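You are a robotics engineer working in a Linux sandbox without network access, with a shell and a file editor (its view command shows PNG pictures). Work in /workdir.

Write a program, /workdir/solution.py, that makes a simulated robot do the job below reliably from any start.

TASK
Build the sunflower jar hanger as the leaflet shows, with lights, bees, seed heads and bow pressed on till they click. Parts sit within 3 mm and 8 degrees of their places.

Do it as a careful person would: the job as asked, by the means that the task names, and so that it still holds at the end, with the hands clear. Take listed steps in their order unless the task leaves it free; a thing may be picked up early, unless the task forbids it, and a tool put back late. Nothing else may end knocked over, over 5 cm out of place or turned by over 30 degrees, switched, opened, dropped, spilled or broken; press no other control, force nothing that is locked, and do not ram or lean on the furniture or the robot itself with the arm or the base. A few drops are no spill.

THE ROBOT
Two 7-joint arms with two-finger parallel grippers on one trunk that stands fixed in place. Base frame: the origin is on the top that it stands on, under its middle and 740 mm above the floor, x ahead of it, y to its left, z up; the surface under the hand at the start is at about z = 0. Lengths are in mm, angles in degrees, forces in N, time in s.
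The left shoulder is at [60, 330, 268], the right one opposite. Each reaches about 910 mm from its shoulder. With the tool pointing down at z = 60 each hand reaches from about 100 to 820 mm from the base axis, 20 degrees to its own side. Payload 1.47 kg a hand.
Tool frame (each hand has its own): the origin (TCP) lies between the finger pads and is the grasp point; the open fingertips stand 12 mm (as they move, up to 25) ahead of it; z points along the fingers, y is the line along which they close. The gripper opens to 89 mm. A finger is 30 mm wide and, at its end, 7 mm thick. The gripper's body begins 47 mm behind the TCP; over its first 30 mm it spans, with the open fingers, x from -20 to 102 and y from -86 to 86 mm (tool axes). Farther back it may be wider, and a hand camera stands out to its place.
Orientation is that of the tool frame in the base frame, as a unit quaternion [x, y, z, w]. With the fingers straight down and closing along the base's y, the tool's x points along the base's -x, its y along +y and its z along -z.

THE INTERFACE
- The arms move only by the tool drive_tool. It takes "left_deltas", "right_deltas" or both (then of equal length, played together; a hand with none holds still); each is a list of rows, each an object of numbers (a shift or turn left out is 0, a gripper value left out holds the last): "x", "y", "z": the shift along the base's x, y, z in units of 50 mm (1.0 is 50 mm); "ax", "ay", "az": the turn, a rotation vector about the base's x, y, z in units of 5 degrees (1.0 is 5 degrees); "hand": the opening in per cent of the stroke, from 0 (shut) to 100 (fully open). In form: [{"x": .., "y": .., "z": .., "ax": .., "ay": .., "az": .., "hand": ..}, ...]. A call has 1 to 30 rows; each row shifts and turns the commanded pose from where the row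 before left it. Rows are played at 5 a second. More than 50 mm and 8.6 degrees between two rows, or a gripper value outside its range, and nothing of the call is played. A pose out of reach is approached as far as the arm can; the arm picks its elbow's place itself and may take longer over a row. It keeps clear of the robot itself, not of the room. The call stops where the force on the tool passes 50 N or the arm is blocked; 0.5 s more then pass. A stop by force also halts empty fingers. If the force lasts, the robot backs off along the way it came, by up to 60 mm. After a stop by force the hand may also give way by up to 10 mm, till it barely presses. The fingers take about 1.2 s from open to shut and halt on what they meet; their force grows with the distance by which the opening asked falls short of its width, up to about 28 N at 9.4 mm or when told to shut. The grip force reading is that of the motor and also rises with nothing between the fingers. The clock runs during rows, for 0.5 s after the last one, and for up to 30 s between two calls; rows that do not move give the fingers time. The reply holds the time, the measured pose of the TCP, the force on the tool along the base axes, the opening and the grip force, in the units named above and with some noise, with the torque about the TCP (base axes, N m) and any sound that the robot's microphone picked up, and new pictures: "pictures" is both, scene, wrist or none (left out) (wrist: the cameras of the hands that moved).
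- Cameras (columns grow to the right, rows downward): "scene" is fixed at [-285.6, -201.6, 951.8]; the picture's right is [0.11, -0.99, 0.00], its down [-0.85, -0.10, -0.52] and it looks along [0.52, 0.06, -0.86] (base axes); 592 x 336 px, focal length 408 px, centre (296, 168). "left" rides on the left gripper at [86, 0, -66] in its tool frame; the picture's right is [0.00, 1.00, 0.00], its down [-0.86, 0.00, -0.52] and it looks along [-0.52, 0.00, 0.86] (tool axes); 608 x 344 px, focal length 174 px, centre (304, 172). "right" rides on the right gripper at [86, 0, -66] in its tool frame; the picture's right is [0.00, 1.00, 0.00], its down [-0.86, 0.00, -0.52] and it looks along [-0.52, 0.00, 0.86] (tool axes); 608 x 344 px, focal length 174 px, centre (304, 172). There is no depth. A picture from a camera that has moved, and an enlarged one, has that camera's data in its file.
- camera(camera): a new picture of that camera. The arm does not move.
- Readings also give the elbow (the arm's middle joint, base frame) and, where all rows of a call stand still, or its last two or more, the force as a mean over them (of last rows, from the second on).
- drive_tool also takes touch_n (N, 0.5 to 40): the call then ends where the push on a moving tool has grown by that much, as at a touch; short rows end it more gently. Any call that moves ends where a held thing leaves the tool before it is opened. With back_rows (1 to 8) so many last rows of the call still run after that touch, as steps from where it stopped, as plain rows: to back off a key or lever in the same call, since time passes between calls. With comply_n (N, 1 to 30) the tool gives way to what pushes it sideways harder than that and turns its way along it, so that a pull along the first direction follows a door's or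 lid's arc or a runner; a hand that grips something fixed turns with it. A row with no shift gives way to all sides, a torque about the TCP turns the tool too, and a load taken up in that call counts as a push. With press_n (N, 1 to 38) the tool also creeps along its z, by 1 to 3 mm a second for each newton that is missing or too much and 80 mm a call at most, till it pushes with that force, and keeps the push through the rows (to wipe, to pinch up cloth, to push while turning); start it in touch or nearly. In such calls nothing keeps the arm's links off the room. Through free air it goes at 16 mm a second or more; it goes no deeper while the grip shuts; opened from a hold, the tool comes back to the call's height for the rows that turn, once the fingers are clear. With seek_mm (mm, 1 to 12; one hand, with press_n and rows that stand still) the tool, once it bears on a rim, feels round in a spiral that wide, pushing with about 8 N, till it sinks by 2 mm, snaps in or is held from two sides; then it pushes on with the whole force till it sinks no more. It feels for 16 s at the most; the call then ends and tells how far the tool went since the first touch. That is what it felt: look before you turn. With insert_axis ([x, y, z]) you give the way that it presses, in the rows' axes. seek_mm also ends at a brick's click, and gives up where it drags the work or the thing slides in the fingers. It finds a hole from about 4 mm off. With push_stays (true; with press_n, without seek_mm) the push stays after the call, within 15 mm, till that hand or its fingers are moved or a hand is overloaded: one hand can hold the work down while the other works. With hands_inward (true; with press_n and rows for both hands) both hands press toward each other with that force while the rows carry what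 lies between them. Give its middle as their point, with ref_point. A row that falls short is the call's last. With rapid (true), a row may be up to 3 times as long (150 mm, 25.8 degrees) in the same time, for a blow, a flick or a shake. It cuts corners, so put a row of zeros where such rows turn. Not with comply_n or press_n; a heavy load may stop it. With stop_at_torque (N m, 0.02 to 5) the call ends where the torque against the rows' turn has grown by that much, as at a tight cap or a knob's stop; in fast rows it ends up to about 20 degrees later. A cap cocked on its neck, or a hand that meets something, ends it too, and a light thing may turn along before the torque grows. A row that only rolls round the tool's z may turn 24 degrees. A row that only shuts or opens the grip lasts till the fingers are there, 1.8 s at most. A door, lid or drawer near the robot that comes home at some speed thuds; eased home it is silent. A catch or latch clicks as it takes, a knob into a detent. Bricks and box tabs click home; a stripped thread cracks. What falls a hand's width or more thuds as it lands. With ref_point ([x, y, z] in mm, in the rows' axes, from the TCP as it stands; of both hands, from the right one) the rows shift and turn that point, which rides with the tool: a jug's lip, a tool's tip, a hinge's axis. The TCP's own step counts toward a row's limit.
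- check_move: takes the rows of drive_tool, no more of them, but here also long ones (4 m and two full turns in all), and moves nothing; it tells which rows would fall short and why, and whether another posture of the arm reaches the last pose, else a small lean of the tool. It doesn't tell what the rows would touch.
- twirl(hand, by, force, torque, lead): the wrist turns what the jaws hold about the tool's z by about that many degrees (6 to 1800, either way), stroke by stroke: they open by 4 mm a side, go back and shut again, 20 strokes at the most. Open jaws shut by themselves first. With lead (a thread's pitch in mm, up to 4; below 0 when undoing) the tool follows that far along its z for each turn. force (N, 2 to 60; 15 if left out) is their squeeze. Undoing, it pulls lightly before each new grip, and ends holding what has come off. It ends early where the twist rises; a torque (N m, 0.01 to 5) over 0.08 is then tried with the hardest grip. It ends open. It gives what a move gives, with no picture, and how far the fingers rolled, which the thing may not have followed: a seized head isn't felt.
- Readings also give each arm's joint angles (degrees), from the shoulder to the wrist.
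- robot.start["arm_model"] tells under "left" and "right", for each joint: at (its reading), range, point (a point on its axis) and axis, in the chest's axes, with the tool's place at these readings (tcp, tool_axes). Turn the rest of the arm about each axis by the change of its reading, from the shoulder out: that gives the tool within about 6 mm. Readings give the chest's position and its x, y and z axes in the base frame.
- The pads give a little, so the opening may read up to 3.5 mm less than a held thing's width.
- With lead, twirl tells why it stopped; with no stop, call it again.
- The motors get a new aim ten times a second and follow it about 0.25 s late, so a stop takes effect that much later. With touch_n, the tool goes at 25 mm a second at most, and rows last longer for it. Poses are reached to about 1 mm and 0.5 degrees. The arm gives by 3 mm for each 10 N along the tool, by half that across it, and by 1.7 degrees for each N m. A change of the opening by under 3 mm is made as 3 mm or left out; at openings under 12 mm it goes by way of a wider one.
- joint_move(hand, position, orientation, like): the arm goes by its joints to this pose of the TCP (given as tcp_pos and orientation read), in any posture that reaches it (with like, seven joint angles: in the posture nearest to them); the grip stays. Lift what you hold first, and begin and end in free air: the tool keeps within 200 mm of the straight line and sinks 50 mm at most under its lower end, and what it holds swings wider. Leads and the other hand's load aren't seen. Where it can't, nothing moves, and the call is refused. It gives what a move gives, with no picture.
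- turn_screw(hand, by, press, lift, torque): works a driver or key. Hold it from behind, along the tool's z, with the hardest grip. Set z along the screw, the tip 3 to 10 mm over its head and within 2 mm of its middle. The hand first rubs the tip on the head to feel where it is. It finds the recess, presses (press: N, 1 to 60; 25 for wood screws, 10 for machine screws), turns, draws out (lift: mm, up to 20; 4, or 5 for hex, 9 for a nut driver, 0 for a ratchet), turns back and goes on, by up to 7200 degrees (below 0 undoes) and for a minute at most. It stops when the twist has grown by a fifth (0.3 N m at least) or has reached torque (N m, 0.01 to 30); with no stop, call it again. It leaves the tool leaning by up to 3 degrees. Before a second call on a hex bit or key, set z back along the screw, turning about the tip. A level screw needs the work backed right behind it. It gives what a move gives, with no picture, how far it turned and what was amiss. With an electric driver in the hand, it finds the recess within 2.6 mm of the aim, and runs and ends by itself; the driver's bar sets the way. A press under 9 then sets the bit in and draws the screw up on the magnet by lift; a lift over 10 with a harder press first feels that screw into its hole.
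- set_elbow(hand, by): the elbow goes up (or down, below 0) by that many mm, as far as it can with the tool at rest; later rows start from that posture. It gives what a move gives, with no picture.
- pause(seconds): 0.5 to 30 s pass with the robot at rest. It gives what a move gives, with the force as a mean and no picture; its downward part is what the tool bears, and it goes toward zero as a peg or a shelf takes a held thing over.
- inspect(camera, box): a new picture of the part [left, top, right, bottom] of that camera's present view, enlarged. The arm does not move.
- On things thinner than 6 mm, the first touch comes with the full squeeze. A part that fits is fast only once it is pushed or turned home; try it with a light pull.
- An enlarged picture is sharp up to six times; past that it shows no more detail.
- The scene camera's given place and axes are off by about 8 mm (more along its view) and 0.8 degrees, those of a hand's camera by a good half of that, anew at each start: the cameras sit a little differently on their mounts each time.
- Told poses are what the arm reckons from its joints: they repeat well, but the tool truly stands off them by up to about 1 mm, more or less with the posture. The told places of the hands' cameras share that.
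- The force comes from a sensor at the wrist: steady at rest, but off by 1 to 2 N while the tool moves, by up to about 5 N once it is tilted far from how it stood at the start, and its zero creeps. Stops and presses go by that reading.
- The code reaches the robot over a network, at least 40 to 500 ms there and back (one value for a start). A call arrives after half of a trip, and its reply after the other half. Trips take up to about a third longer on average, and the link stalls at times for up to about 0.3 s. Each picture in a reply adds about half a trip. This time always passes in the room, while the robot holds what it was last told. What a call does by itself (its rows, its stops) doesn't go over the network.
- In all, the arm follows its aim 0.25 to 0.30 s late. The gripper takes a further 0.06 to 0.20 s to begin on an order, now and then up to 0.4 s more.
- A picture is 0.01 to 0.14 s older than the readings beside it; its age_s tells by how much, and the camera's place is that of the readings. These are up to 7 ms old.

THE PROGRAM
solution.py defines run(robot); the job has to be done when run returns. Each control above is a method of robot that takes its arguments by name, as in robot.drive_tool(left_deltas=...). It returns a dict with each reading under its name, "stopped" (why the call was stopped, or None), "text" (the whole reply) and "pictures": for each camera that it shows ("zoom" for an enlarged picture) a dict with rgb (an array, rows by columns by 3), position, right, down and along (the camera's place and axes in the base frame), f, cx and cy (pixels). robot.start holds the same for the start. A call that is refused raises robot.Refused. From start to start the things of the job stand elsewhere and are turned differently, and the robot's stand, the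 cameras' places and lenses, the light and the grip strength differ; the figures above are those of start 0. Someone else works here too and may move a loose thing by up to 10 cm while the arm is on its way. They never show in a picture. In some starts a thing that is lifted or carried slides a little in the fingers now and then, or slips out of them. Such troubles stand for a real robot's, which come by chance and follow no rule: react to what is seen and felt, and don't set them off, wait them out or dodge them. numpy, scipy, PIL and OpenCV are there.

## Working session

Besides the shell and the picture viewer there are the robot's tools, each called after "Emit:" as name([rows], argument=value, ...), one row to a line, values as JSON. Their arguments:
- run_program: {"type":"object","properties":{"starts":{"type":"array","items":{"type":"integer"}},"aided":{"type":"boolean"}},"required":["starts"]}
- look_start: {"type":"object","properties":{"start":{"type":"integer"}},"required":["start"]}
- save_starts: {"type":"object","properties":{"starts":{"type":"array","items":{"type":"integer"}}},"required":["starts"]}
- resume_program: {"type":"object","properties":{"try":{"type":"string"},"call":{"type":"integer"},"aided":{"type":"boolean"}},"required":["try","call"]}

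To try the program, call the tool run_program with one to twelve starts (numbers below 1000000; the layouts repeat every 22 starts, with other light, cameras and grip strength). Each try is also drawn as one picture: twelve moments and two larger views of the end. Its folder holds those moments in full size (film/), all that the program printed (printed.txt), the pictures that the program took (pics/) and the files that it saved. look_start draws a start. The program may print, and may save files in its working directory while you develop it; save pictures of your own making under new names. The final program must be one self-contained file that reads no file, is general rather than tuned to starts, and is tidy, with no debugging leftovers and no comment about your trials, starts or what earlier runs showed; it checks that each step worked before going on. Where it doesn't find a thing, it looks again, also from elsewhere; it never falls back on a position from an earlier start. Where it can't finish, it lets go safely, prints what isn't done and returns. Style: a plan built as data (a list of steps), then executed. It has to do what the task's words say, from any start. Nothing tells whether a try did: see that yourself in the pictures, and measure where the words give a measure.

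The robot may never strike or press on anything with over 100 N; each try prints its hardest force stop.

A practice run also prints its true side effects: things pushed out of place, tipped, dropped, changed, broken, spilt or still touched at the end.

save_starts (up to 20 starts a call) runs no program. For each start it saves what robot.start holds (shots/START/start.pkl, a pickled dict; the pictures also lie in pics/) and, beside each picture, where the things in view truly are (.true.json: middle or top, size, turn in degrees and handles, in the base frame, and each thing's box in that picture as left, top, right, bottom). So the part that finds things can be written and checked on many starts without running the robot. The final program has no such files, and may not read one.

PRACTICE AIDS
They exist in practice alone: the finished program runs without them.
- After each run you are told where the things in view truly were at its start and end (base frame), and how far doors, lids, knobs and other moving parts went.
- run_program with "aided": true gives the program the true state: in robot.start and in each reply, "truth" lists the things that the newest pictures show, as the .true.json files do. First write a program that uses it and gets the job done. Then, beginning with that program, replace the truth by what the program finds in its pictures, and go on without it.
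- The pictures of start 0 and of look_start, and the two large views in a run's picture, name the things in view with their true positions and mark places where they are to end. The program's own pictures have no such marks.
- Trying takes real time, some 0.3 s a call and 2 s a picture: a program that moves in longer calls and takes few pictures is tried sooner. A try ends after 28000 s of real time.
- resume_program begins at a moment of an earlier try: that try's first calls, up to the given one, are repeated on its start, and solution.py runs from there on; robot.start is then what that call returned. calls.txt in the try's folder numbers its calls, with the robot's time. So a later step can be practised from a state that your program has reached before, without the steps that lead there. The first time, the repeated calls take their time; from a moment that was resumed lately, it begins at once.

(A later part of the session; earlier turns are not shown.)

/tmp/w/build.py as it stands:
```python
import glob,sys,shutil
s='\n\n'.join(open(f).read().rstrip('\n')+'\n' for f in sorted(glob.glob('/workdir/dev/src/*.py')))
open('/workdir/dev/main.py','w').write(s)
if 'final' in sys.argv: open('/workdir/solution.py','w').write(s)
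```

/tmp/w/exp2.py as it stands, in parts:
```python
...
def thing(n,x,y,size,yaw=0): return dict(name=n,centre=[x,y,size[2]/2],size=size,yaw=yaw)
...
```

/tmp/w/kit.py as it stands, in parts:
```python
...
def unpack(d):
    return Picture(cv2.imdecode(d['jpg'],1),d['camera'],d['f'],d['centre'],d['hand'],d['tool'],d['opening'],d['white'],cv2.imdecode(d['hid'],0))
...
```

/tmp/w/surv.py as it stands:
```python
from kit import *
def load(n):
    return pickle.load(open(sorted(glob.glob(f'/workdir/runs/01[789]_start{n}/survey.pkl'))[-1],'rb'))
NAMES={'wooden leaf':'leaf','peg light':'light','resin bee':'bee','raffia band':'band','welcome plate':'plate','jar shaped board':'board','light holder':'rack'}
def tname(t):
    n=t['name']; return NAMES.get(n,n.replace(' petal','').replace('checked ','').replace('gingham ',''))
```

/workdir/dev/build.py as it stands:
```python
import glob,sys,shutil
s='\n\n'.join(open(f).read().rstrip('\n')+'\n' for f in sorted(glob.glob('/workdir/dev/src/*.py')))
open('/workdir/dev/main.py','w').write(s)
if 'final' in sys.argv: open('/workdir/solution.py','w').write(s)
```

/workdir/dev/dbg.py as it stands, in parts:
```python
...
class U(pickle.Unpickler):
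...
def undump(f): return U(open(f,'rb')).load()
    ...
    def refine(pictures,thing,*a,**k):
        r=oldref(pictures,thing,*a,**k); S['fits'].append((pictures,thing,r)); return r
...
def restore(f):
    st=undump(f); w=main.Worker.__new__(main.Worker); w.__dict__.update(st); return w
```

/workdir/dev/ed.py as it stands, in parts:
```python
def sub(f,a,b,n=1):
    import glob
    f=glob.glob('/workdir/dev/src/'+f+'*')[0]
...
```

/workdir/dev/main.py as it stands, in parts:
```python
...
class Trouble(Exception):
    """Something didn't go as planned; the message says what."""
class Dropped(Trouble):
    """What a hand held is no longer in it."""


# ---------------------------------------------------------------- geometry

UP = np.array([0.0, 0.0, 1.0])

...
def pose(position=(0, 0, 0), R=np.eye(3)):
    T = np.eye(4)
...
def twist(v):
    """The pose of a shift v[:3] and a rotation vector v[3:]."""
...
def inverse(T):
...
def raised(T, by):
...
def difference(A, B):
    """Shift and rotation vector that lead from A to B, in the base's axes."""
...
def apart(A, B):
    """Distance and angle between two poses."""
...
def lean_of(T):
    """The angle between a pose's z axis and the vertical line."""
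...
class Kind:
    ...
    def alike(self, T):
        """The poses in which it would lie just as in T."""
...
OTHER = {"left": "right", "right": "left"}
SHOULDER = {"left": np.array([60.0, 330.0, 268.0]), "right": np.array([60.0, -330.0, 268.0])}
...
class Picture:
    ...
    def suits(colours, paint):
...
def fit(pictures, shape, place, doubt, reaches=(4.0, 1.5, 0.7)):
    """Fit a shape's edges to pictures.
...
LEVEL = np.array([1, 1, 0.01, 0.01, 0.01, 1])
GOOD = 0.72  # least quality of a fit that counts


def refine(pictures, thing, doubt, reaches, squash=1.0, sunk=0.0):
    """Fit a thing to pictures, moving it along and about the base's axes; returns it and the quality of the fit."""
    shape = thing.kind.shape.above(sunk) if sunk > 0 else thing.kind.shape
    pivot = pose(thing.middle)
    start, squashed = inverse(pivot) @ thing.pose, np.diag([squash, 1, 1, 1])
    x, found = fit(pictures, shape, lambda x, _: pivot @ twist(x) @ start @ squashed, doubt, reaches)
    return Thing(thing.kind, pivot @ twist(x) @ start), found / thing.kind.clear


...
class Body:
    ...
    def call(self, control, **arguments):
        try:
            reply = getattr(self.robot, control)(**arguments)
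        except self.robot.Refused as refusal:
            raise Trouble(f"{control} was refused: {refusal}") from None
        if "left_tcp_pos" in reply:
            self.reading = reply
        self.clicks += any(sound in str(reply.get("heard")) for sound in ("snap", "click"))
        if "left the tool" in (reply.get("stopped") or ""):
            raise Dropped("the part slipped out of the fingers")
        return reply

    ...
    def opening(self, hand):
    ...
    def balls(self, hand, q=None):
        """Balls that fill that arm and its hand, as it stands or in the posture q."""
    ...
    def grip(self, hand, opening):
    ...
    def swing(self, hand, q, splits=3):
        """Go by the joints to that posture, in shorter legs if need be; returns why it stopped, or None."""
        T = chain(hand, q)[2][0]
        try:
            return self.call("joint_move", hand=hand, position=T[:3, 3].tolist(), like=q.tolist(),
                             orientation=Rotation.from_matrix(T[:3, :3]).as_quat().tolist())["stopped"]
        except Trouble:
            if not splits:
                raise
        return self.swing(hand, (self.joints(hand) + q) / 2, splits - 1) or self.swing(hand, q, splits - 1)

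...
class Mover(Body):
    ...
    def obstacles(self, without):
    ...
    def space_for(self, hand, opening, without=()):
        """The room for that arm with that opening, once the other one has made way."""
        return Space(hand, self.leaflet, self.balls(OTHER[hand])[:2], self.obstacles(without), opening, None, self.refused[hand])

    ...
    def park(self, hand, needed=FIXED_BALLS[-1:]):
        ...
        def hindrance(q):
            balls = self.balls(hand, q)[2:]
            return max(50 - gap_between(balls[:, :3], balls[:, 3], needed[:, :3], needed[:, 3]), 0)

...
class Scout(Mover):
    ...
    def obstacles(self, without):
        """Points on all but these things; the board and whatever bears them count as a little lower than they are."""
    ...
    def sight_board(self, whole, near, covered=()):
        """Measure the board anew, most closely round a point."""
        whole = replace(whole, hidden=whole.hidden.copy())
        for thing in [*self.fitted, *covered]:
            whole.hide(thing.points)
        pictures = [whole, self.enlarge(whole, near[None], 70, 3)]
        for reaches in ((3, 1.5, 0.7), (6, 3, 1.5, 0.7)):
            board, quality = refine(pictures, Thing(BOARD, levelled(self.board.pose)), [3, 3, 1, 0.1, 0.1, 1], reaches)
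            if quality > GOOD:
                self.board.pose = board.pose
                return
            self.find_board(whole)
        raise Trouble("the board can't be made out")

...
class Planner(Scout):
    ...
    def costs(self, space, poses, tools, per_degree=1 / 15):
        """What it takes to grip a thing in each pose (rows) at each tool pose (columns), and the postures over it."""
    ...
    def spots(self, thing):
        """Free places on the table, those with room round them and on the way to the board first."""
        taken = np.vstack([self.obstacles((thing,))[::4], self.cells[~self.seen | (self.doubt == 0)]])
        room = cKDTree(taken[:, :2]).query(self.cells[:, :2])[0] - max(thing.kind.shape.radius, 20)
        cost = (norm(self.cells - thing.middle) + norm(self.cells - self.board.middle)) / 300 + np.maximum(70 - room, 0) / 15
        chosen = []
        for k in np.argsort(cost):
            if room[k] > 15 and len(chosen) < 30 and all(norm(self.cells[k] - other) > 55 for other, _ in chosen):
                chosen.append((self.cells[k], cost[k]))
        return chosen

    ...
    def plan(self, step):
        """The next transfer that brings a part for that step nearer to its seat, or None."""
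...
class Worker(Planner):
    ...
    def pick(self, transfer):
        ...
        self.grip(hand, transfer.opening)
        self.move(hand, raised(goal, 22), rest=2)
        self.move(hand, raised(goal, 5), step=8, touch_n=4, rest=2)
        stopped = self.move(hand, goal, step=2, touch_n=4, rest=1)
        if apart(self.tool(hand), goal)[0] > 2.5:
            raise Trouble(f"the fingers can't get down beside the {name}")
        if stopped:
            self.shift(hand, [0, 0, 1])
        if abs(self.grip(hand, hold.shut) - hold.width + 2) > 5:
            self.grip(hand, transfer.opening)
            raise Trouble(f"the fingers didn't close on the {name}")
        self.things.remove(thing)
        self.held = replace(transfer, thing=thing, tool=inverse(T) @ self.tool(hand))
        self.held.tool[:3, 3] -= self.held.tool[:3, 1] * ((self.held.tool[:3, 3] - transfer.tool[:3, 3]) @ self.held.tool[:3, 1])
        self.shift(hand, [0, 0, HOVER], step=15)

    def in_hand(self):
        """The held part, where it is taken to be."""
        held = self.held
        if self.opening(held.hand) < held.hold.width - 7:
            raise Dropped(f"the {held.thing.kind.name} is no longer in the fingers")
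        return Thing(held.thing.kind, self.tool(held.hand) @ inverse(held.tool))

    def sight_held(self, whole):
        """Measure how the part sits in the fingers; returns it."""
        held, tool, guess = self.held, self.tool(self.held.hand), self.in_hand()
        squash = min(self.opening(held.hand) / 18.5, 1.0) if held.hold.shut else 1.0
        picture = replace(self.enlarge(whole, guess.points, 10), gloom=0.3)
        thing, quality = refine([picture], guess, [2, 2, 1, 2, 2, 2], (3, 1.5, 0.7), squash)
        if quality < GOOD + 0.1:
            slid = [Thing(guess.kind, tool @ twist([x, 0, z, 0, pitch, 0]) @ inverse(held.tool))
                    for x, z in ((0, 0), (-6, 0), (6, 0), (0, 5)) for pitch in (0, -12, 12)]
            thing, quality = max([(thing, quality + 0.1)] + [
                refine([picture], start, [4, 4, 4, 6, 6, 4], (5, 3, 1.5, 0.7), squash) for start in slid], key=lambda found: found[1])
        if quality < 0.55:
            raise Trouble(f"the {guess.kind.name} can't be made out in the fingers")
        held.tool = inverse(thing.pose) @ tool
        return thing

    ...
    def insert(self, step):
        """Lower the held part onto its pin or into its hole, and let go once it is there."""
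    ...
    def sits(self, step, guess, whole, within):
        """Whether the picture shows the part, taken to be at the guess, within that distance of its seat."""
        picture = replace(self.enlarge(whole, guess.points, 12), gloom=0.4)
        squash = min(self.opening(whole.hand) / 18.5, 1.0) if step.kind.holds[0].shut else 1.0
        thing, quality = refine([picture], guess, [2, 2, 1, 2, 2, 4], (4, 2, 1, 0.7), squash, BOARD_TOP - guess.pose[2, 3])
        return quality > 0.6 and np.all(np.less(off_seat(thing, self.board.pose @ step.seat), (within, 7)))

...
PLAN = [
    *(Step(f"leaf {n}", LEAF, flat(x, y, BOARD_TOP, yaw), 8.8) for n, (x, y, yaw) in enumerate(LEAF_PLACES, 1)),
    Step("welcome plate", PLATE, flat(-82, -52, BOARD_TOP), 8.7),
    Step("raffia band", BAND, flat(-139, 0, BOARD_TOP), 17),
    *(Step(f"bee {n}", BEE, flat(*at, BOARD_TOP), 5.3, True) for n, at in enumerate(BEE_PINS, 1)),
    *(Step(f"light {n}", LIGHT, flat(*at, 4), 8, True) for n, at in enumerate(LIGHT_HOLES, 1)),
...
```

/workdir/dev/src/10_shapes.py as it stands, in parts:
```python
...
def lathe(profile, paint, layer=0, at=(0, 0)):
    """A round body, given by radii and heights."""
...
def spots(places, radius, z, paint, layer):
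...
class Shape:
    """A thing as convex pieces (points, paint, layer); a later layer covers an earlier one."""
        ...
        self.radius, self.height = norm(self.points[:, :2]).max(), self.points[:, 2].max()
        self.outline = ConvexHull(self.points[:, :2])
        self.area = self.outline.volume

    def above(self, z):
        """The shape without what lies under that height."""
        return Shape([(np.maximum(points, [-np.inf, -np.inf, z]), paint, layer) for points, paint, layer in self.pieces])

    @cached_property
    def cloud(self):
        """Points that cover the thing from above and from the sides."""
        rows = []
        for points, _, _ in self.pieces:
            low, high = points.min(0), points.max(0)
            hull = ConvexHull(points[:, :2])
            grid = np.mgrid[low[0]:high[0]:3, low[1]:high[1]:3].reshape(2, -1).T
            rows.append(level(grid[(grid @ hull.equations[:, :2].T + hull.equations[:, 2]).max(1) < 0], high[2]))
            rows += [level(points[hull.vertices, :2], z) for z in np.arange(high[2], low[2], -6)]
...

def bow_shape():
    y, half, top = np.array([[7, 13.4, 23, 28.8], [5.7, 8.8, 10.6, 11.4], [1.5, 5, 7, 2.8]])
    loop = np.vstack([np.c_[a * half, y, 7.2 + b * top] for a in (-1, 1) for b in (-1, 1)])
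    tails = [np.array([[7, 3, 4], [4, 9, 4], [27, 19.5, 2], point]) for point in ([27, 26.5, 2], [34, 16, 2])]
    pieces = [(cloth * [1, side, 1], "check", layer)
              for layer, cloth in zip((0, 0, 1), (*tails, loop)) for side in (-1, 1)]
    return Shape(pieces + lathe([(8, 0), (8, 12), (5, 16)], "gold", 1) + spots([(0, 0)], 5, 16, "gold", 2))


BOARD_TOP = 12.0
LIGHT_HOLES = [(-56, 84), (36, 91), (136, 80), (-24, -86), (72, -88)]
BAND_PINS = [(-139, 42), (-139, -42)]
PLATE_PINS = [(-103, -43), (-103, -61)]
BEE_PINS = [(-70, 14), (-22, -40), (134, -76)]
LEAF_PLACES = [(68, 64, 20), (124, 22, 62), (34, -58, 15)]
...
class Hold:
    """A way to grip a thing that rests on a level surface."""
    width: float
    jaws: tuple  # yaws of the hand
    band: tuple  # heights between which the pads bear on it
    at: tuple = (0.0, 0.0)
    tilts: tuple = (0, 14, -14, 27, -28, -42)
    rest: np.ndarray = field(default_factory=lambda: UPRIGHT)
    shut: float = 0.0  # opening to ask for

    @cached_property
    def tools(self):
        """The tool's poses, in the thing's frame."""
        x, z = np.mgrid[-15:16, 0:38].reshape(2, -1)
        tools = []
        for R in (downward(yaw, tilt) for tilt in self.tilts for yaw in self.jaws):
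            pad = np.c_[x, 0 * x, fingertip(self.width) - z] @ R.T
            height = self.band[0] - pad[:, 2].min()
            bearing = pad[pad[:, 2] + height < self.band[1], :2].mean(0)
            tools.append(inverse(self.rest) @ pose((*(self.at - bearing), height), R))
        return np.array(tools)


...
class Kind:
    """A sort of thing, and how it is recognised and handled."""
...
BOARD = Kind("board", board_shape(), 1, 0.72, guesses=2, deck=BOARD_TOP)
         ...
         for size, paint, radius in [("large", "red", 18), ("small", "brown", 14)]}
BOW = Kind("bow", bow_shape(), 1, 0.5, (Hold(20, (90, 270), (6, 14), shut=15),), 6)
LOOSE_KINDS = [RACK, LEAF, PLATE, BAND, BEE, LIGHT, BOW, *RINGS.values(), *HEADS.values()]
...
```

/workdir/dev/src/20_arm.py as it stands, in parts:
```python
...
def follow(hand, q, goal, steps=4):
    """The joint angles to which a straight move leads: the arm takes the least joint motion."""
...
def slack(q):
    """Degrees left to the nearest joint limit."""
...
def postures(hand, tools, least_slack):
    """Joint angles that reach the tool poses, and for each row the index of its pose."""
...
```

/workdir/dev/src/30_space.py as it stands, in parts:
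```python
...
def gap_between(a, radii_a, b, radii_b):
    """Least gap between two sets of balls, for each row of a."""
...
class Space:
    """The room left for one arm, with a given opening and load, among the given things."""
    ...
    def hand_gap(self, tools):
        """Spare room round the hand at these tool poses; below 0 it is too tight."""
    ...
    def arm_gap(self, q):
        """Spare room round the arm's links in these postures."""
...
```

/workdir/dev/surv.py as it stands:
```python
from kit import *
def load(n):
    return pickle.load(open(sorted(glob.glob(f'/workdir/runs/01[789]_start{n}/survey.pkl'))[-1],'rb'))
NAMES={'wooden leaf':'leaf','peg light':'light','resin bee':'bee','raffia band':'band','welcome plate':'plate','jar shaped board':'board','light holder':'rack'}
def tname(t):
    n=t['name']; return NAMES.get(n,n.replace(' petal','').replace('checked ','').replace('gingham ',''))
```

View /workdir/v/a.png

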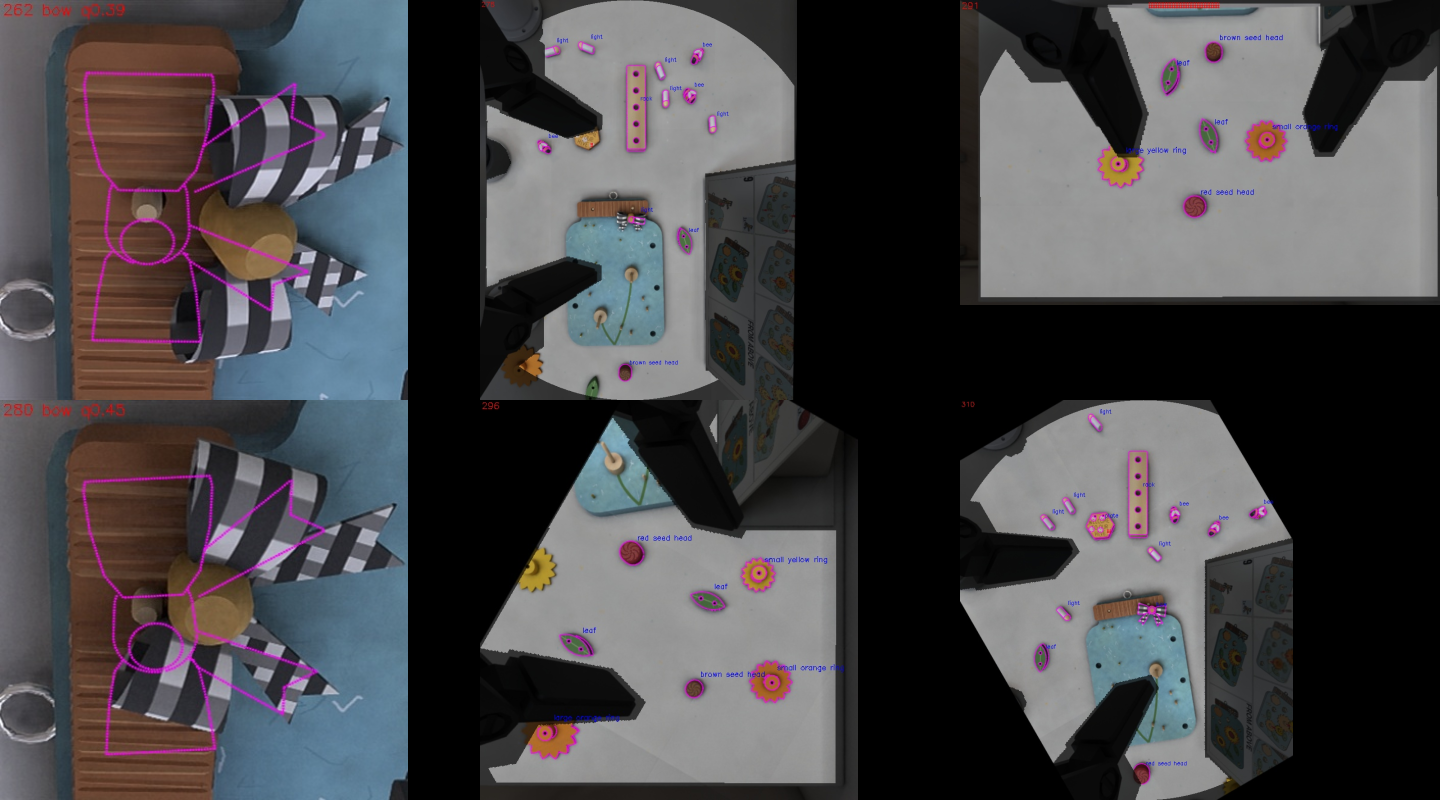

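```bash
cd /workdir; cat dev/ed.py; python3 - <<'E'
import sys; sys.path.insert(0,'dev')
from ed import *
s=open('dev/src/10_shapes.py').read()
a=s.index('def bow_shape():'); b=s.index('BOARD_TOP = 12.0')
s=s[:a]+'''def bow_shape():
    along = np.array([0.04, 0.2, 0.4, 0.6, 0.75, 0.87, 0.95, 0.99, 1])
    half, top = 11.8 - 5.4 * (1 - along) ** 1.7, 6.6 * np.sqrt(1 - (2 * along ** 1.62 - 1) ** 2)
    loop = np.vstack([np.c_[a * half, 6.15 + 22.85 * along, 7.8 + b * top] for a in (-1, 1) for b in (-1, 1)])
    pieces = [(np.array([[6.5, 2, 3.6], [5, 8.7, 3.6], [27.1, 19, 2.9], point]), "check", 0)
              for point in ([28.1, 27.4, 2.9], [35.1, 15.8, 2.9])]
    for k, x in enumerate(range(-15, 15, 5)):
        stripe = loop[np.tile(half, 4) > min(abs(x), abs(x + 5))]
        pieces.append((np.clip(stripe, [x, 0, 0], [x + 5, 50, 50]), ("check", "black")[k % 2], 1 + (0 < k < 5)))
    return Shape([(cloth * [1, side, 1], paint, layer) for cloth, paint, layer in pieces for side in (-1, 1)]
                 + lathe([(8, 0), (8, 12.4), (5.05, 16.3)], "gold", 2) + spots([(0, 0)], 5.05, 16.3, "gold", 3))


'''+s[b:]
s=s.replace("    shut: float = 0.0  # opening to ask for\n","    yields: float = 0.0  # by how much it may be squashed\n")
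s=s.replace('BOW = Kind("bow", bow_shape(), 1, 0.5, (Hold(20, (90, 270), (6, 14), shut=15),), 6)','BOW = Kind("bow", bow_shape(), 1, 0.62, (Hold(20, (90, 270), (6, 14), yields=7),), 6)')
s=s.replace('''    @cached_property
    def tools(self):''','''    def suits(self, opening):
        """Whether shut fingers that stand this far apart may be holding it."""
        return self.width - 7 - self.yields < opening < self.width + 3

    @cached_property
    def tools(self):''')
open('dev/src/10_shapes.py','w').write(s)
sub('50','def refine(pictures, thing, doubt, reaches, squash=1.0, sunk=0.0):','def refine(pictures, thing, doubt, reaches, sunk=0.0):')
sub('50','''    start, squashed = inverse(pivot) @ thing.pose, np.diag([squash, 1, 1, 1])
    x, found = fit(pictures, shape, lambda x, _: pivot @ twist(x) @ start @ squashed, doubt, reaches)''','''    start = inverse(pivot) @ thing.pose
    x, found = fit(pictures, shape, lambda x, _: pivot @ twist(x) @ start, doubt, reaches)''')
sub('90','if abs(self.grip(hand, hold.shut) - hold.width + 2) > 5:','if not hold.suits(self.grip(hand, 0)):')
sub('90','if self.opening(held.hand) < held.hold.width - 7:','if self.opening(held.hand) < held.hold.width - 7 - held.hold.yields:')
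sub('90','        squash = min(self.opening(held.hand) / 18.5, 1.0) if held.hold.shut else 1.0\n','')
sub('90','(3, 1.5, 0.7), squash)\n        if','(3, 1.5, 0.7))\n        if')
sub('90','(5, 3, 1.5, 0.7), squash)','(5, 3, 1.5, 0.7))')
sub('90','        squash = min(self.opening(whole.hand) / 18.5, 1.0) if step.kind.holds[0].shut else 1.0\n','')
sub('90','(4, 2, 1, 0.7), squash, BOARD','(4, 2, 1, 0.7), BOARD')
E
python3 dev/build.py; python3 - <<'E'
import sys; sys.path.insert(0,'/workdir/dev')
from dbg import *
for kind in('held','sits','check'):
  out=[]
  for f in sorted(glob.glob(f'runs/02[45]_*/st/*_{kind}.pkl')):
    d=undump(f)
    if d['thing'].kind is BOW and (kind!='held' or 'start14' in f and '024' in f[:8] or int(f[-13:-9])%5==0):
        p=unpack(d['pics'][-1]); p.gloom=.3
        t,q=refine([p],d['guess'],[2,2,1,2,2,2],(3,1.5,.7)); out.append(f"{f[7:8]}{f[14:16]}:{f[-14:-9].strip('_/')} {d['q']:.2f}>{q:.2f}")
  print(kind,'; '.join(out))
out=[]
for f in sorted(glob.glob(f'runs/02[45]_*/st/*_stock.pkl')):
    d=undump(f)
    for t in d['found']:
        if t.kind is BOW and len(out)<400: out.append((d['radius'],refine([unpack(d['pics'][0])],t,LEVEL*[4,4,1,1,1,12],(3,1.5,1))[1]))
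out=np.array(out); print('close',np.sort(out[out[:,0]<100,1])[::2],'\nfar',np.sort(out[out[:,0]>100,1]))
E
```

```text
def sub(f,a,b,n=1):
    import glob
    f=glob.glob('/workdir/dev/src/'+f+'*')[0]
    s=open(f).read(); assert s.count(a)>=1,(f,a); assert n==0 or s.count(a)==1,('many',f,a); open(f,'w').write(s.replace(a,b))
def setm(f,name,text):
    "replace a method or function by name"
    import glob,re
    f=glob.glob('/workdir/dev/src/'+f+'*')[0]; L=open(f).read().split('\n')
    i=[k for k,l in enumerate(L) if re.match(r'\s*def '+name+r'\(',l)]; assert len(i)==1,(name,i); i=i[0]; ind=len(L[i])-len(L[i].lstrip()); j=i+1
    while j<len(L) and (not L[j].strip() or len(L[j])-len(L[j].lstrip())>ind): j+=1
    while not L[j-1].strip(): j-=1
    L[i:j]=text.strip('\n').split('\n') if text else []; open(f,'w').write('\n'.join(L))
held 414:1109 0.86>1.20; 414:1118 0.95>1.20; 414:1127 0.78>0.51; 414:1215 0.91>0.51; 414:1224 1.13>1.16; 414:1233 1.23>1.14; 414:1242 1.19>1.13; 414:1251 1.16>1.14; 414:1260 1.18>1.12; 414:1269 1.20>1.14; 414:1278 1.15>1.11; 45/:1230 1.23>1.24; 45/:1260 1.22>1.27; 510:0170 1.09>1.14; 510:0215 1.11>1.14; 511:0160 1.20>1.25; 511:0205 1.19>1.25; 514:0300 1.09>1.16; 514:0345 1.15>1.15; 516:0175 1.01>1.14; 516:0220 0.93>1.18; 55/:0235 1.25>1.25; 55/:0280 1.20>1.26; 59/:0185 1.27>1.24; 59/:0230 1.26>1.25
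sits 414:1134 0.71>0.55; 416:1083 0.94>1.18; 45/:1246 1.16>1.18; 45/:1267 1.16>1.14; 49/:1104 1.31>1.17
check 414:1182 0.52>0.43; 416:1105 0.97>0.98; 45/:1285 1.07>0.98; 49/:1119 1.00>0.98; 510:0247 1.06>1.03; 511:0262 0.39>0.26; 514:0374 1.06>1.03; 516:0252 1.04>1.01; 55/:0327 1.11>1.05; 59/:0280 0.45>0.30
close [0.58 0.6  0.6  0.76 0.93 0.95 0.96 0.97 1.03 1.04 1.04 1.04 1.05 1.06 1.08 1.09 1.11] 
far [0.48 0.51 0.56 0.57 0.6  0.61 0.62 0.84 0.86 0.88 0.91 0.92 0.93 0.93 0.93 0.93 0.94 0.97 0.97 0.97 0.97 0.98 0.98 0.99 1.01 1.01 1.02 1.05 1.05 1.06]
```

```bash
cd /workdir; python3 dev/sumr.py 024 | cut -c1-900; ls runs/024_start5/st/*trouble* runs/024_start16/st/*trouble* | cut -d/ -f2,4 | tr '\n' ' '
```

```text
024_start14 142 leaf 2: 3+ lowerings | 204 leaf 3: 3+ lowerings | 339 bee 2: the fingers didn't close on the bee | 344 bee 2: the bee isn't where it was | 971 small yellow ring: 3+ lowerings | 1071 brown seed head: 3+ lowerings | 1131 bow: 3+ lowerings | 1151 PRESS bow ('right', np.float64(-0.20000000000000284)) clicks 0 | 1164 PRESS bow ('right', np.float64(-0.09999999999999432)) clicks 0 | 1177 PRESS bow ('right', np.float64(0.09999999999999432)) clicks 0 | 1182 CHECK bow False q0.52 rel [0.0, 0.3, 0.6, 1.7, 0.9, 2.4] bow@[379.0, -69.3, 30.7] y-86.3 l | 1182 bow: the bow doesn't sit right | 1283 bow: the bow won't go on | 1284 bow: the bow can't be brought to its place in this grip+++++++ | Stopped: the bow can't be fitted. | Not done: bow | 1535s END real 1908
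024_start16 194 welcome plate: the fingers can't get down beside the plate | 200 welcome plate: the plate isn't where it was | 1022 bow: the bow can't be brought to its place in this grip+ | 1046 bow: the part slipped out of the fingers+ | The jar hanger is built. | 1439s END real 1513
024_start5 75 leaf 1: there is no free way for the left arm | 389 bee 3: the bee can't be brought to its place in this grip+ | 470 light 1: the light is no longer in the fingers+ | 512 light 1: the light can't be set down | 940 large yellow ring: the board can't be made out | 1086 bow: the part slipped out of the fingers++++ | 1246 sits bow False q1.16 rel [0.1, -0.1, 4.0, -0.4, -0.5, -0.0] bow@[405.7, -71.0, 35.0] y-90. | 1255 bow: 3+ lowerings | The jar hanger is built. | 1762s END real 1791
024_start9 852 small orange ring: 3+ lowerings | 1042 brown seed head: 3+ lowerings | The jar hanger is built. | 1327s END real 1523
024_start16/0194_trouble.pkl 024_start16/0200_trouble.pkl 024_start16/1022_trouble.pkl 024_start16/1046_trouble.pkl 024_start16/1058_trouble.pkl 024_start5/0075_trouble.pkl 024_start5/0389_trouble.pkl 024_start5/0470_trouble.pkl 024_start5/0490_trouble.pkl 024_start5/0512_trouble.pkl 024_start5/0940_trouble.pkl 024_start5/1086_trouble.pkl 024_start5/1111_trouble.pkl 024_start5/1140_trouble.pkl 024_start5/1169_trouble.pkl 024_start5/1200_trouble.pkl 
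```

```bash
cd /workdir; python3 - <<'E'
import sys; sys.path.insert(0,'/workdir/dev')
from dbg import *
for f,name in(('024_start5/st/0389','bee 3'),('024_start16/st/1022','bow')):
    w=restore('runs/'+f+'_trouble.pkl'); step=[s for s in PLAN if s.name==name][0]; h=w.held
    k=np.argmin([sum(apart(t,h.tool)) for t in h.hold.tools]); nominal=h.hold.tools[k]
    print(f,h.hand,'diff',difference(nominal,h.tool).round(2),'tilt',lean_of(nominal),'refused',len(w.refused[h.hand]))
    sp=w.space_for(h.hand,h.hold.width+8); seat=step.kind.alike(w.board.pose@step.seat)
    for tool in (nominal,h.tool):
        T=seat@tool
        q,i=postures(h.hand,T,7)
        print('  cost',w.costs(sp,seat,tool[None])[0].ravel(),'hand',[sp.hand_gap(raised(T,z)).round(1) for z in (0,12,24,60)],'n',len(q),'arm',np.sort(sp.arm_gap(q))[::-1][:3] if len(q) else None)
        if len(q):
            q=q[np.argsort(-sp.arm_gap(q))[:50]]; ab=follow(h.hand,q,raised(T,60)[[0]*len(q)],2); g=np.minimum(sp.arm_gap(ab),sp.arm_gap(q)); j=np.argsort(-g)[:3]; print('   above',g[j],slack(ab)[j],slack(q)[j],q[j[0]])
E
grep -E "^\[(6[0-9]|7[0-9]|8[0-9]|46[0-9]|47[0-9]|48[0-9]|49[0-9]|50[0-9]|51[0-9]|52[0-9]|53[0-9]) " runs/024_start5/trace.txt | grep -v PRINT | cut -c1-200; grep -E "^(46[6-9]|470|48[7-9]|490|50[89]|51[0-2]) " runs/024_start5/log.txt | grep -v -e camera -e inspect -e pause | sed 's/q \[[^]]*\]//; s/stopped in row/SR/' | cut -c1-230
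```

```text
024_start5/st/0389 left diff [-0.49 -0.   -0.19  0.   -0.    0.02] tilt 0.0 refused 1
  cost [inf] hand [array([3.5]), array([15.5]), array([21.]), array([21.])] n 5 arm [-31.04 -38.72 -45.51]
   above [-31.04 -38.72 -45.51] [13.12 18.58 20.92] [13.   19.   23.94] [ 69.51  60.91   3.29  54.89  -3.18  64.3  162.  ]
  cost [inf] hand [array([3.3]), array([15.3]), array([21.]), array([21.])] n 9 arm [-30.93 -38.62 -45.45]
   above [-30.93 -38.62 -45.45] [13.11 18.58 21.27] [13.   19.   24.25] [ 69.5   60.76   3.26  55.19  -3.15  64.14 162.  ]
024_start16/st/1022 left diff [ 0.   -0.43  0.02  0.09  0.21  0.01] tilt 0.0 refused 0
  cost [inf] hand [array([5.4]), array([17.]), array([21.]), array([21.])] n 10 arm [ -7.36  -7.36 -16.29]
   above [ -7.36  -7.36 -16.29] [18.48 21.51 23.11] [12.06 25.09 26.73] [-132.52 -103.94  -53.74   55.09 -123.9   109.45   90.  ]
  cost [inf] hand [array([5.3]), array([17.]), array([21.]), array([21.])] n 10 arm [ -6.32  -6.32 -15.25]
   above [ -6.32  -6.32 -15.25] [18.22 21.92 23.5 ] [11.81 25.45 27.08] [-132.69 -104.19  -53.5    55.45 -124.07  109.43   90.  ]
[72 65s]   stock [305.0, -192.0] 444.0 cpu8 found ['large orange ring[256.0, -553.0]', 'small yellow ring[430.0, -441.0]', 'leaf[149.0, -411.0]', 'red seed head[399.0, -534.0]', 'leaf[140.0, -207.0]',
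[72 65s]  plan leaf 1 cpu0 leaf@[139.7, -206.8, 4.5] y5.7 l0.0 left c4.9 tilt14 open 38 
[75 84s] TROUBLE Trouble there is no free way for the left arm
[75 84s]  plan leaf 1 cpu0 leaf@[139.7, -206.8, 4.5] y5.7 l0.0 right c7.6 tilt27 open 38 
[82 94s]   stock [140.0, -207.0] 85.00000084451257 cpu1 found ['leaf@[140.5, -206.6, 4.5] y5.6 l0.0 T[140.0, -206.0, 5.0] y6.0 tilt0 z[0.0, 9.0]'] unk 0 known 10
[88 106s]   picked w 26.0
[464 617s]   picked w 12.4
[470 627s] TROUBLE Dropped the light is no longer in the fingers
[471 630s]  plan light 1 cpu1 light@[451.5, 261.5, 6.2] y-114.6 l89.0 left c8.3 tilt25 open 25 -> [513.0, 139.0]
[478 641s]   stock [452.0, 261.0] 61.55 cpu0 found ['light@[451.5, 262.7, 6.2] y-114.7 l89.0 T[451.0, 262.0, 6.0] y-21.0 tilt89 z[-2.0, 14.0]'] unk 0 known 11
[484 652s]   picked w 12.4
[490 661s] TROUBLE Dropped the light is no longer in the fingers
[491 664s]  plan light 1 cpu1 light@[620.7, 68.0, 6.2] y99.5 l89.0 left c7.7 tilt25 open 25 -> [513.0, 139.0]
[498 673s]   stock [621.0, 68.0] 61.55 cpu0 found ['light@[622.8, 68.8, 6.2] y99.6 l89.0 T[621.0, 69.0, 6.0] y6.0 tilt89 z[-2.0, 14.0]'] unk 0 known 10
[504 684s]   picked w 12.4
[509 688s]   stock [513.0, 139.0] 120 cpu0 found [] unk 0 known 9
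[511 694s]   lower F 2 left 11.7 off [-0.3, -0.6] F [0.3, -1.1, 0.5]
[512 695s]   lower F 4 left 11.7 off [-0.5, -0.9] F [0.4, -1.0, 0.3]
[512 695s] TROUBLE Trouble the light can't be set down
[517 700s]   stock [544.0, 79.0] 120 cpu0 found ['light@[489.7, 163.6, 6.2] y-106.8 l89.0 T[488.0, 162.0, 6.0] y164.0 tilt89 z[-2.0, 15.0]', 'light@[516.2, 143.5, 6.2] y-114.7 l89.0 T[515.0, 142.0, 6.
[519 706s]   lower F 2 left -0.4 off [0.3, -0.5] F [0.0, -0.8, 0.6]
[522 711s]  plan light 1 cpu1 light@[543.5, 79.2, 17.1] y30.0 l0.0 left c1.2 tilt0 open 25 
[528 717s]   stock [544.0, 79.0] 61.55 cpu0 found ['light@[544.4, 78.4, 17.1] y-2.1 l0.0 T[543.0, 79.0, 17.0] y-135.0 tilt0 z[0.0, 35.0]'] unk 0 known 12
[534 728s]   picked w 12.4
[539 733s]   held q1.05 n 1 moved [0.2, 0.1, 0.1, 0.3, 0.1, -0.0] w 12.4 light@[447.8, -143.6, 42.0] y-0.8 l0.5 T[447.0, -143.0, 42.0] y-164.0 tilt1 z[25.0, 60.0]
466 623.0 joint_move {'hand': 'left', 'position': [501.0, 117.8, 87.4], 'like': [50.8, 33.8, -1.5, 110.0, -58.8, 79.3, 145.2]} [500.7, 128.9, 77.3]  F [0.2, -1.2, -0.3] w 0.0 stopped (left hand): the held thing left the tool; the 
467 624.3 joint_move {'hand': 'left', 'position': [503.7, 125.5, 80.8], 'like': [48.2, 27.7, -2.7, 116.6, -58.6, 68.0, 129.7]} [504.3, 125.6, 80.4]  F [0.6, -0.3, -0.9] w 0.0  
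468 625.6 joint_move {'hand': 'left', 'position': [501.0, 117.8, 87.4], 'like': [50.8, 33.8, -1.5, 110.0, -58.8, 79.3, 145.2]} [500.9, 117.7, 87.4]  F [0.1, -0.4, -0.1] w 0.0  
487 658.5 joint_move {'hand': 'left', 'position': [500.1, 142.8, 79.6], 'like': [63.2, 27.7, -21.6, 118.8, -48.8, 61.1, 118.5]} [500.3, 142.3, 80.2]  F [0.0, -1.2, 0.0] w 0.0  
488 659.9 joint_move {'hand': 'left', 'position': [501.4, 118.5, 87.4], 'like': [69.6, 35.8, -23.4, 111.0, -48.9, 70.7, 139.9]} [501.5, 118.4, 87.6]  F [0.5, -0.4, 0.2] w 0.0  
510 692.4 drive_tool {'left_deltas': (7, {'x': -0.001, 'y': -0.001, 'z': -0.176, 'ax': 0.001, 'ay': 0.003, 'az': -0.007}), 'touch_n': 5} [500.7, 117.5, 39.2]  F [0.4, -0.9, 0.5] w 12.4 SR 7 (left hand): the force on the tool chang
511 693.6 drive_tool {'left_deltas': (15, {'z': -0.023}), 'touch_n': 2} [500.9, 117.5, 39.2]  F [0.3, -1.1, 0.5] w 12.4 SR 3 (left hand): the force on the tool changed by as much 
512 695.1 drive_tool {'left_deltas': (15, {'z': -0.023}), 'touch_n': 4} [500.7, 117.2, 39.2]  F [0.4, -1.0, 0.3] w 12.4 SR 4 (left hand): the force on the tool changed by as much 
```

```bash
cd /workdir; grep -E "^\[(37[0-9]|38[0-9]|39[0-9]|40[0-9]) " runs/024_start5/trace.txt | grep -v PRINT | cut -c1-170; ls runs/024_start5/st/03[67]*state*;  grep -E "^(46[3-6]|48[3-7]) " runs/024_start5/log.txt | sed 's/stopped in row/SR/' | cut -c1-280; python3 - <<'E'
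import sys; sys.path.insert(0,'/workdir/dev')
from dbg import *
w=restore(glob.glob('runs/024_start5/st/037*_state.pkl')[0]); step=PLAN[7]
t=w.plan(step); print(t.hand,t.cost,t.spot,lean_of(t.tool))
sp=w.space_for(t.hand,27,(t.thing,)); seat=step.kind.alike(w.board.pose@step.seat); c,q=w.costs(sp,seat,t.tool[None]); print(c,q)
w2=restore('runs/024_start5/st/0389_trouble.pkl'); sp2=w2.space_for(t.hand,27); print(w2.costs(sp2,step.kind.alike(w2.board.pose@step.seat),t.tool[None])[0],sp2.arm_gap(q[0]),sp.arm_gap(q[0]),difference(w.board.pose,w2.board.pose),difference(t.tool,w2.held.tool))
E
```

```text
[373 470s]   board q0.97 n 1 moved [0.1, 0.2, 0.0] [0.01, -0.02, 0.02]
[374 470s]   CHECK bee 2 True q0.98 rel [-0.3, 0.0, 0.5, 0.1, 0.3, 0.5] bee@[322.8, -176.1, 19.5] y-90.0 l0.3 T[322.0, -176.0, 20.0] y90.0 tilt0 z[12.0, 27.0]
[374 470s] STEP bee 3 real 446
[374 470s]  plan bee 3 cpu0 bee@[405.0, 357.2, 7.3] y179.4 l0.0 left c3.5 tilt0 open 31 
[383 486s]   stock [405.0, 357.0] 71.0 cpu0 found ['bee@[404.8, 358.0, 7.4] y179.8 l0.0 '] unk 0 known 13
[389 497s]   picked w 18.8
[389 497s] TROUBLE Trouble the bee can't be brought to its place in this grip
[389 497s] TROUBLE Trouble the bee can't be brought to its place in this grip
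[393 500s]   stock [273.0, 48.0] 120 cpu0 found [] unk 0 known 12
[395 506s]   lower F 2 left 0.2 off [-0.0, -0.5] F [-0.1, -0.1, 0.5]
[398 511s]  plan bee 3 cpu0 bee@[273.4, 48.1, 7.4] y120.0 l0.0 left c5.1 tilt27 open 31 
[403 515s]   stock [273.0, 48.0] 71.0 cpu1 found ['bee@[272.8, 47.5, 7.3] y120.1 l0.0 '] unk 0 known 13
[409 526s]   picked w 18.8
runs/024_start5/st/0374_state.pkl
463 614.8 drive_tool {'left_deltas': (1, {})} [498.3, 161.1, 30.8] q [32.4, 17.4, -7.6, 135.1, -54.3, 23.6, -71.4] F [-0.5, 0.1, -0.1] w 12.4  
464 617.2 drive_tool {'left_deltas': (4, {'z': 0.3})} [499.2, 159.9, 90.2] q [30.7, 8.1, -4.2, 136.0, -44.4, 30.7, -82.1] F [-0.2, -0.3, 0.1] w 12.4  
465 620.4 joint_move {'hand': 'left', 'position': [499.8, 147.7, 71.1], 'like': [40.8, 21.0, -2.9, 123.0, -51.6, 55.0, 31.6]} [500.1, 147.4, 71.4] q [40.4, 20.9, -2.5, 123.0, -51.9, 54.9, 31.7] F [0.0, -0.3, 0.0] w 12.4  
466 623.0 joint_move {'hand': 'left', 'position': [501.0, 117.8, 87.4], 'like': [50.8, 33.8, -1.5, 110.0, -58.8, 79.3, 145.2]} [500.7, 128.9, 77.3] q [45.5, 21.6, -3.9, 123.2, -58.4, 56.7, 114.1] F [0.2, -1.2, -0.3] w 0.0 stopped (left hand): the held thing left the tool; the com
483 650.2 drive_tool {'left_deltas': (1, {})} [446.9, 252.9, 30.0] q [30.5, 10.5, -10.8, 143.9, -47.6, 32.5, -52.5] F [-0.1, -0.3, 0.0] w 12.4  
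484 652.0 drive_tool {'left_deltas': (4, {'z': 0.3})} [445.9, 252.7, 89.5] q [30.5, 0.1, -9.1, 144.3, -40.4, 41.3, -61.0] F [-0.2, 0.3, 0.3] w 12.4  
485 655.0 joint_move {'hand': 'left', 'position': [478.8, 200.7, 75.9], 'like': [50.0, 18.0, -16.2, 127.7, -44.7, 56.0, 39.4]} [479.2, 200.9, 75.6] q [47.4, 18.1, -13.5, 127.3, -45.3, 56.8, 39.8] F [0.2, -0.3, -0.1] w 12.4  
486 657.1 joint_move {'hand': 'left', 'position': [501.4, 118.5, 87.4], 'like': [69.6, 35.8, -23.4, 111.0, -48.9, 70.7, 139.9]} [493.0, 159.2, 77.6] q [56.8, 19.5, -19.9, 126.5, -48.6, 51.5, 97.2] F [-1.7, -2.4, -0.1] w 0.0 stopped (left hand): the held thing left the tool; the c
487 658.5 joint_move {'hand': 'left', 'position': [500.1, 142.8, 79.6], 'like': [63.2, 27.7, -21.6, 118.8, -48.8, 61.1, 118.5]} [500.3, 142.3, 80.2] q [62.6, 27.6, -21.0, 118.5, -48.8, 61.5, 118.5] F [0.0, -1.2, 0.0] w 0.0  
left 3.467962014357362 None 0.0
[[2.06]] [[[ 77.06  57.66 -12.32  51.64  10.96  71.65 156.42]]]
[[inf]] [-14.5] [21.] [0. 0. 0. 0. 0. 0.] [-0.49 -0.   -0.19  0.   -0.    0.02]
```

```bash
cd /workdir; grep -E "^\[(93[0-9]|94[0-9]|95[0-9]) " runs/024_start5/trace.txt | grep -v PRINT | cut -c1-150; cat runs/024_start*/trace.txt | grep -oE "board q[0-9.]+" | cut -c8- | sort -n | awk '{a[NR]=$1} END{for(i=1;i<=20;i++) printf "%s ",a[int(i*i*NR/400)+1]; print NR}'; for k in held sits CHECK; do cat runs/024_start*/trace.txt | grep -v bow | grep -E "^\S+ \S+ +$k " | grep -oE " q[0-9.]+" | cut -c3- | sort -n | head -14 | tr '\n' ' '; echo $k; done; cp runs/024_start5/ov/0940_sight_board_FAIL.jpg v/a.jpg
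```

```text
[933 1311s]   picked w 24.0
[939 1318s]   held q0.93 n 1 moved [-1.1, -0.8, 0.9, 0.1, 0.4, 0.0] w 24.0 large yellow ring@[399.8, -202.2, 70.3] y50.6 l0.4 T[399.0, -201.0, 71.0] y
[940 1318s] TROUBLE Trouble the board can't be made out
[945 1325s]   held q0.93 n 1 moved [-0.1, 0.3, 0.2, -0.1, -0.1, 0.0] w 24.0 large yellow ring@[398.9, -200.3, 71.5] y51.1 l0.3 T[398.0, -199.0, 72.0] 
[946 1325s]   board q0.81 n 1 moved [-0.1, -0.2, -0.3] [0.01, 0.02, 0.01]
[949 1333s]   lower F 4 left -0.7 off [0.4, 0.4] F [0.8, -0.9, -0.1]
[952 1334s]   sits large yellow ring True q0.83 rel [0.1, -0.1, -0.6, -0.2, 0.1, -0.1] large yellow ring@[398.4, -201.1, 39.0] y50.7 l0.2 T[398.0, -20
[958 1340s]   board q0.79 n 1 moved [0.3, 0.1, 0.1] [-0.0, -0.01, -0.03]
[959 1340s]   CHECK large yellow ring True q0.82 rel [-0.3, -0.0, -0.4, 0.0, 0.0, -0.0] large yellow ring@[398.4, -200.6, 39.4] y-77.8 l0.1 T[398.0, -
[959 1340s] STEP small yellow ring real 1327
[959 1340s]  plan small yellow ring cpu0 small yellow ring@[431.7, -441.7, 6.0] y21.7 l0.0 right c1.2 tilt0 open 36 
0.75 0.76 0.77 0.77 0.78 0.79 0.80 0.82 0.83 0.84 0.86 0.87 0.89 0.91 0.95 0.98 1.00 1.02 1.05  201
0.81 0.81 0.86 0.88 0.89 0.89 0.90 0.90 0.90 0.90 0.91 0.91 0.91 0.91 held
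0.68 0.75 0.79 0.83 0.83 0.83 0.83 0.84 0.84 0.85 0.85 0.86 0.86 0.86 sits
0.82 0.82 0.84 0.85 0.87 0.88 0.88 0.88 0.89 0.89 0.89 0.89 0.90 0.90 CHECK
```

View /workdir/v/a.jpg

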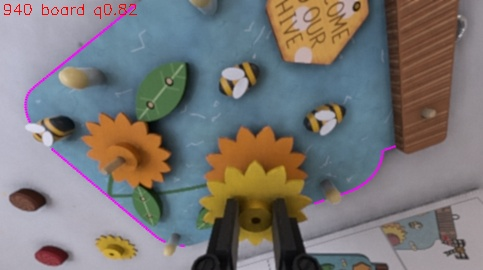

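```bash
cd /workdir; python3 - <<'E'
import sys; sys.path.insert(0,'dev')
from ed import *
sub('00','''    """What a hand held is no longer in it."""
''','''    """What a hand held is no longer in it."""


class Refusal(Trouble):
    """The robot wouldn't carry out a call."""
''')
sub('60','raise Trouble(f"{control} was refused','raise Refusal(f"{control} was refused')
sub('60','''        except Trouble:
            if not splits:''','''        except Refusal:
            if not splits:''')
sub('70','''        return Space(hand, self.leaflet, self.balls(OTHER[hand])[:2], self.obstacles(without), opening, None, self.refused[hand])''',
'''        shoulder = np.array([[*SHOULDER[OTHER[hand]], 75]])
        return Space(hand, self.leaflet, shoulder, self.obstacles(without), opening, None, self.refused[hand])''')
sub('70','balls = self.balls(hand, q)[2:]\n            return max(50 - gap_between(balls[:, :3], balls[:, 3], needed[:, :3], needed[:, 3]), 0)',
 'balls = self.balls(hand, q)\n            return max(50 - gap_between(balls[:, :3], balls[:, 3], needed[:, :3], needed[:, 3]), 0)')
sub('75','''            if quality > GOOD:
                self.board.pose''','''            if quality > FAIR:
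                self.board.pose''')
sub('50','GOOD = 0.72  # least quality of a fit that counts','GOOD, FAIR = 0.72, 0.62  # least quality of a fit that counts: for a new find, and for a thing that was expected there')
sub('90','if quality < 0.55:','if quality < FAIR:')
sub('90','return quality > 0.6 and','return quality > FAIR and')
sub('80','self.cells[~self.seen | (self.doubt == 0)]','self.cells[~self.seen | (self.doubt == 0) | (self.doubt > 1)]')
E
python3 dev/build.py; cat dev/t_plan.py
```

```text
from surv import *
K={k.name:k for k in LOOSE_KINDS}
D=sum((pickle.load(open(f,'rb')) for f in ('/workdir/dev/d1.pkl','/workdir/dev/d2.pkl')),[])
def world(n):
    L=load(n); w=Worker(Fake(n)); w.leaflet=L['leaflet']; w.board=Thing(BOARD,L['board']); w.lay_out_cells(); w.seen[:]=True
    for d in [d for d in D if d['n']==n][::-1]:
        for name,P in d['things']:
            t=Thing(K[name],P)
            cnt=sum(o.kind is t.kind for o in w.things)
            if cnt<{'leaf':3,'bee':3,'light':5}.get(name,1) and all(norm(t.middle-o.middle)>(12 if t.kind is not o.kind else 25) or (t.bears(o) or o.bears(t)) for o in w.things): w.things.append(t)
    return w
if __name__=='__main__':
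  for n in map(int,sys.argv[1:]):
    w=world(n); out=[]; t00=time.time()
    for step in PLAN:
        for k in range(4):
            t0=time.time(); tr=w.plan(step); dt=time.time()-t0
            if tr is None:
                out.append(f'!!{step.name} NONE ({[np.round(t.middle[:2]).tolist() for t in w.things if t.kind is step.kind]}) {dt:.0f}s'); w.done.append(step); break
            w.things.remove(tr.thing)
            tilt=lean_of(tr.thing.pose@tr.tool)
            if tr.spot is None:
                if tr.cost>9 or dt>5 or tilt>20: out.append(f'{step.name} {tr.hand[0]} c{tr.cost:.1f} tilt{tilt:.0f} {dt:.0f}s')
                w.done.append(step); break
            if step.kind is not LIGHT or k>0 or dt>8 or tr.thing.kind is not LIGHT: out.append(f'{step.name}: via({tr.thing.kind.name} {tr.hand[0]} c{tr.cost:.1f} tilt{tilt:.0f} {np.round(tr.thing.middle[:2])}->{np.round(tr.spot[:2,3])} {dt:.0f}s)')
            w.things.append(Thing(tr.thing.kind,tr.spot))
        else: out.append(f'!!{step.name} LOOP'); w.done.append(step)
    print(n,'%.0fs'%(time.time()-t00),'; '.join(out),flush=True)
```

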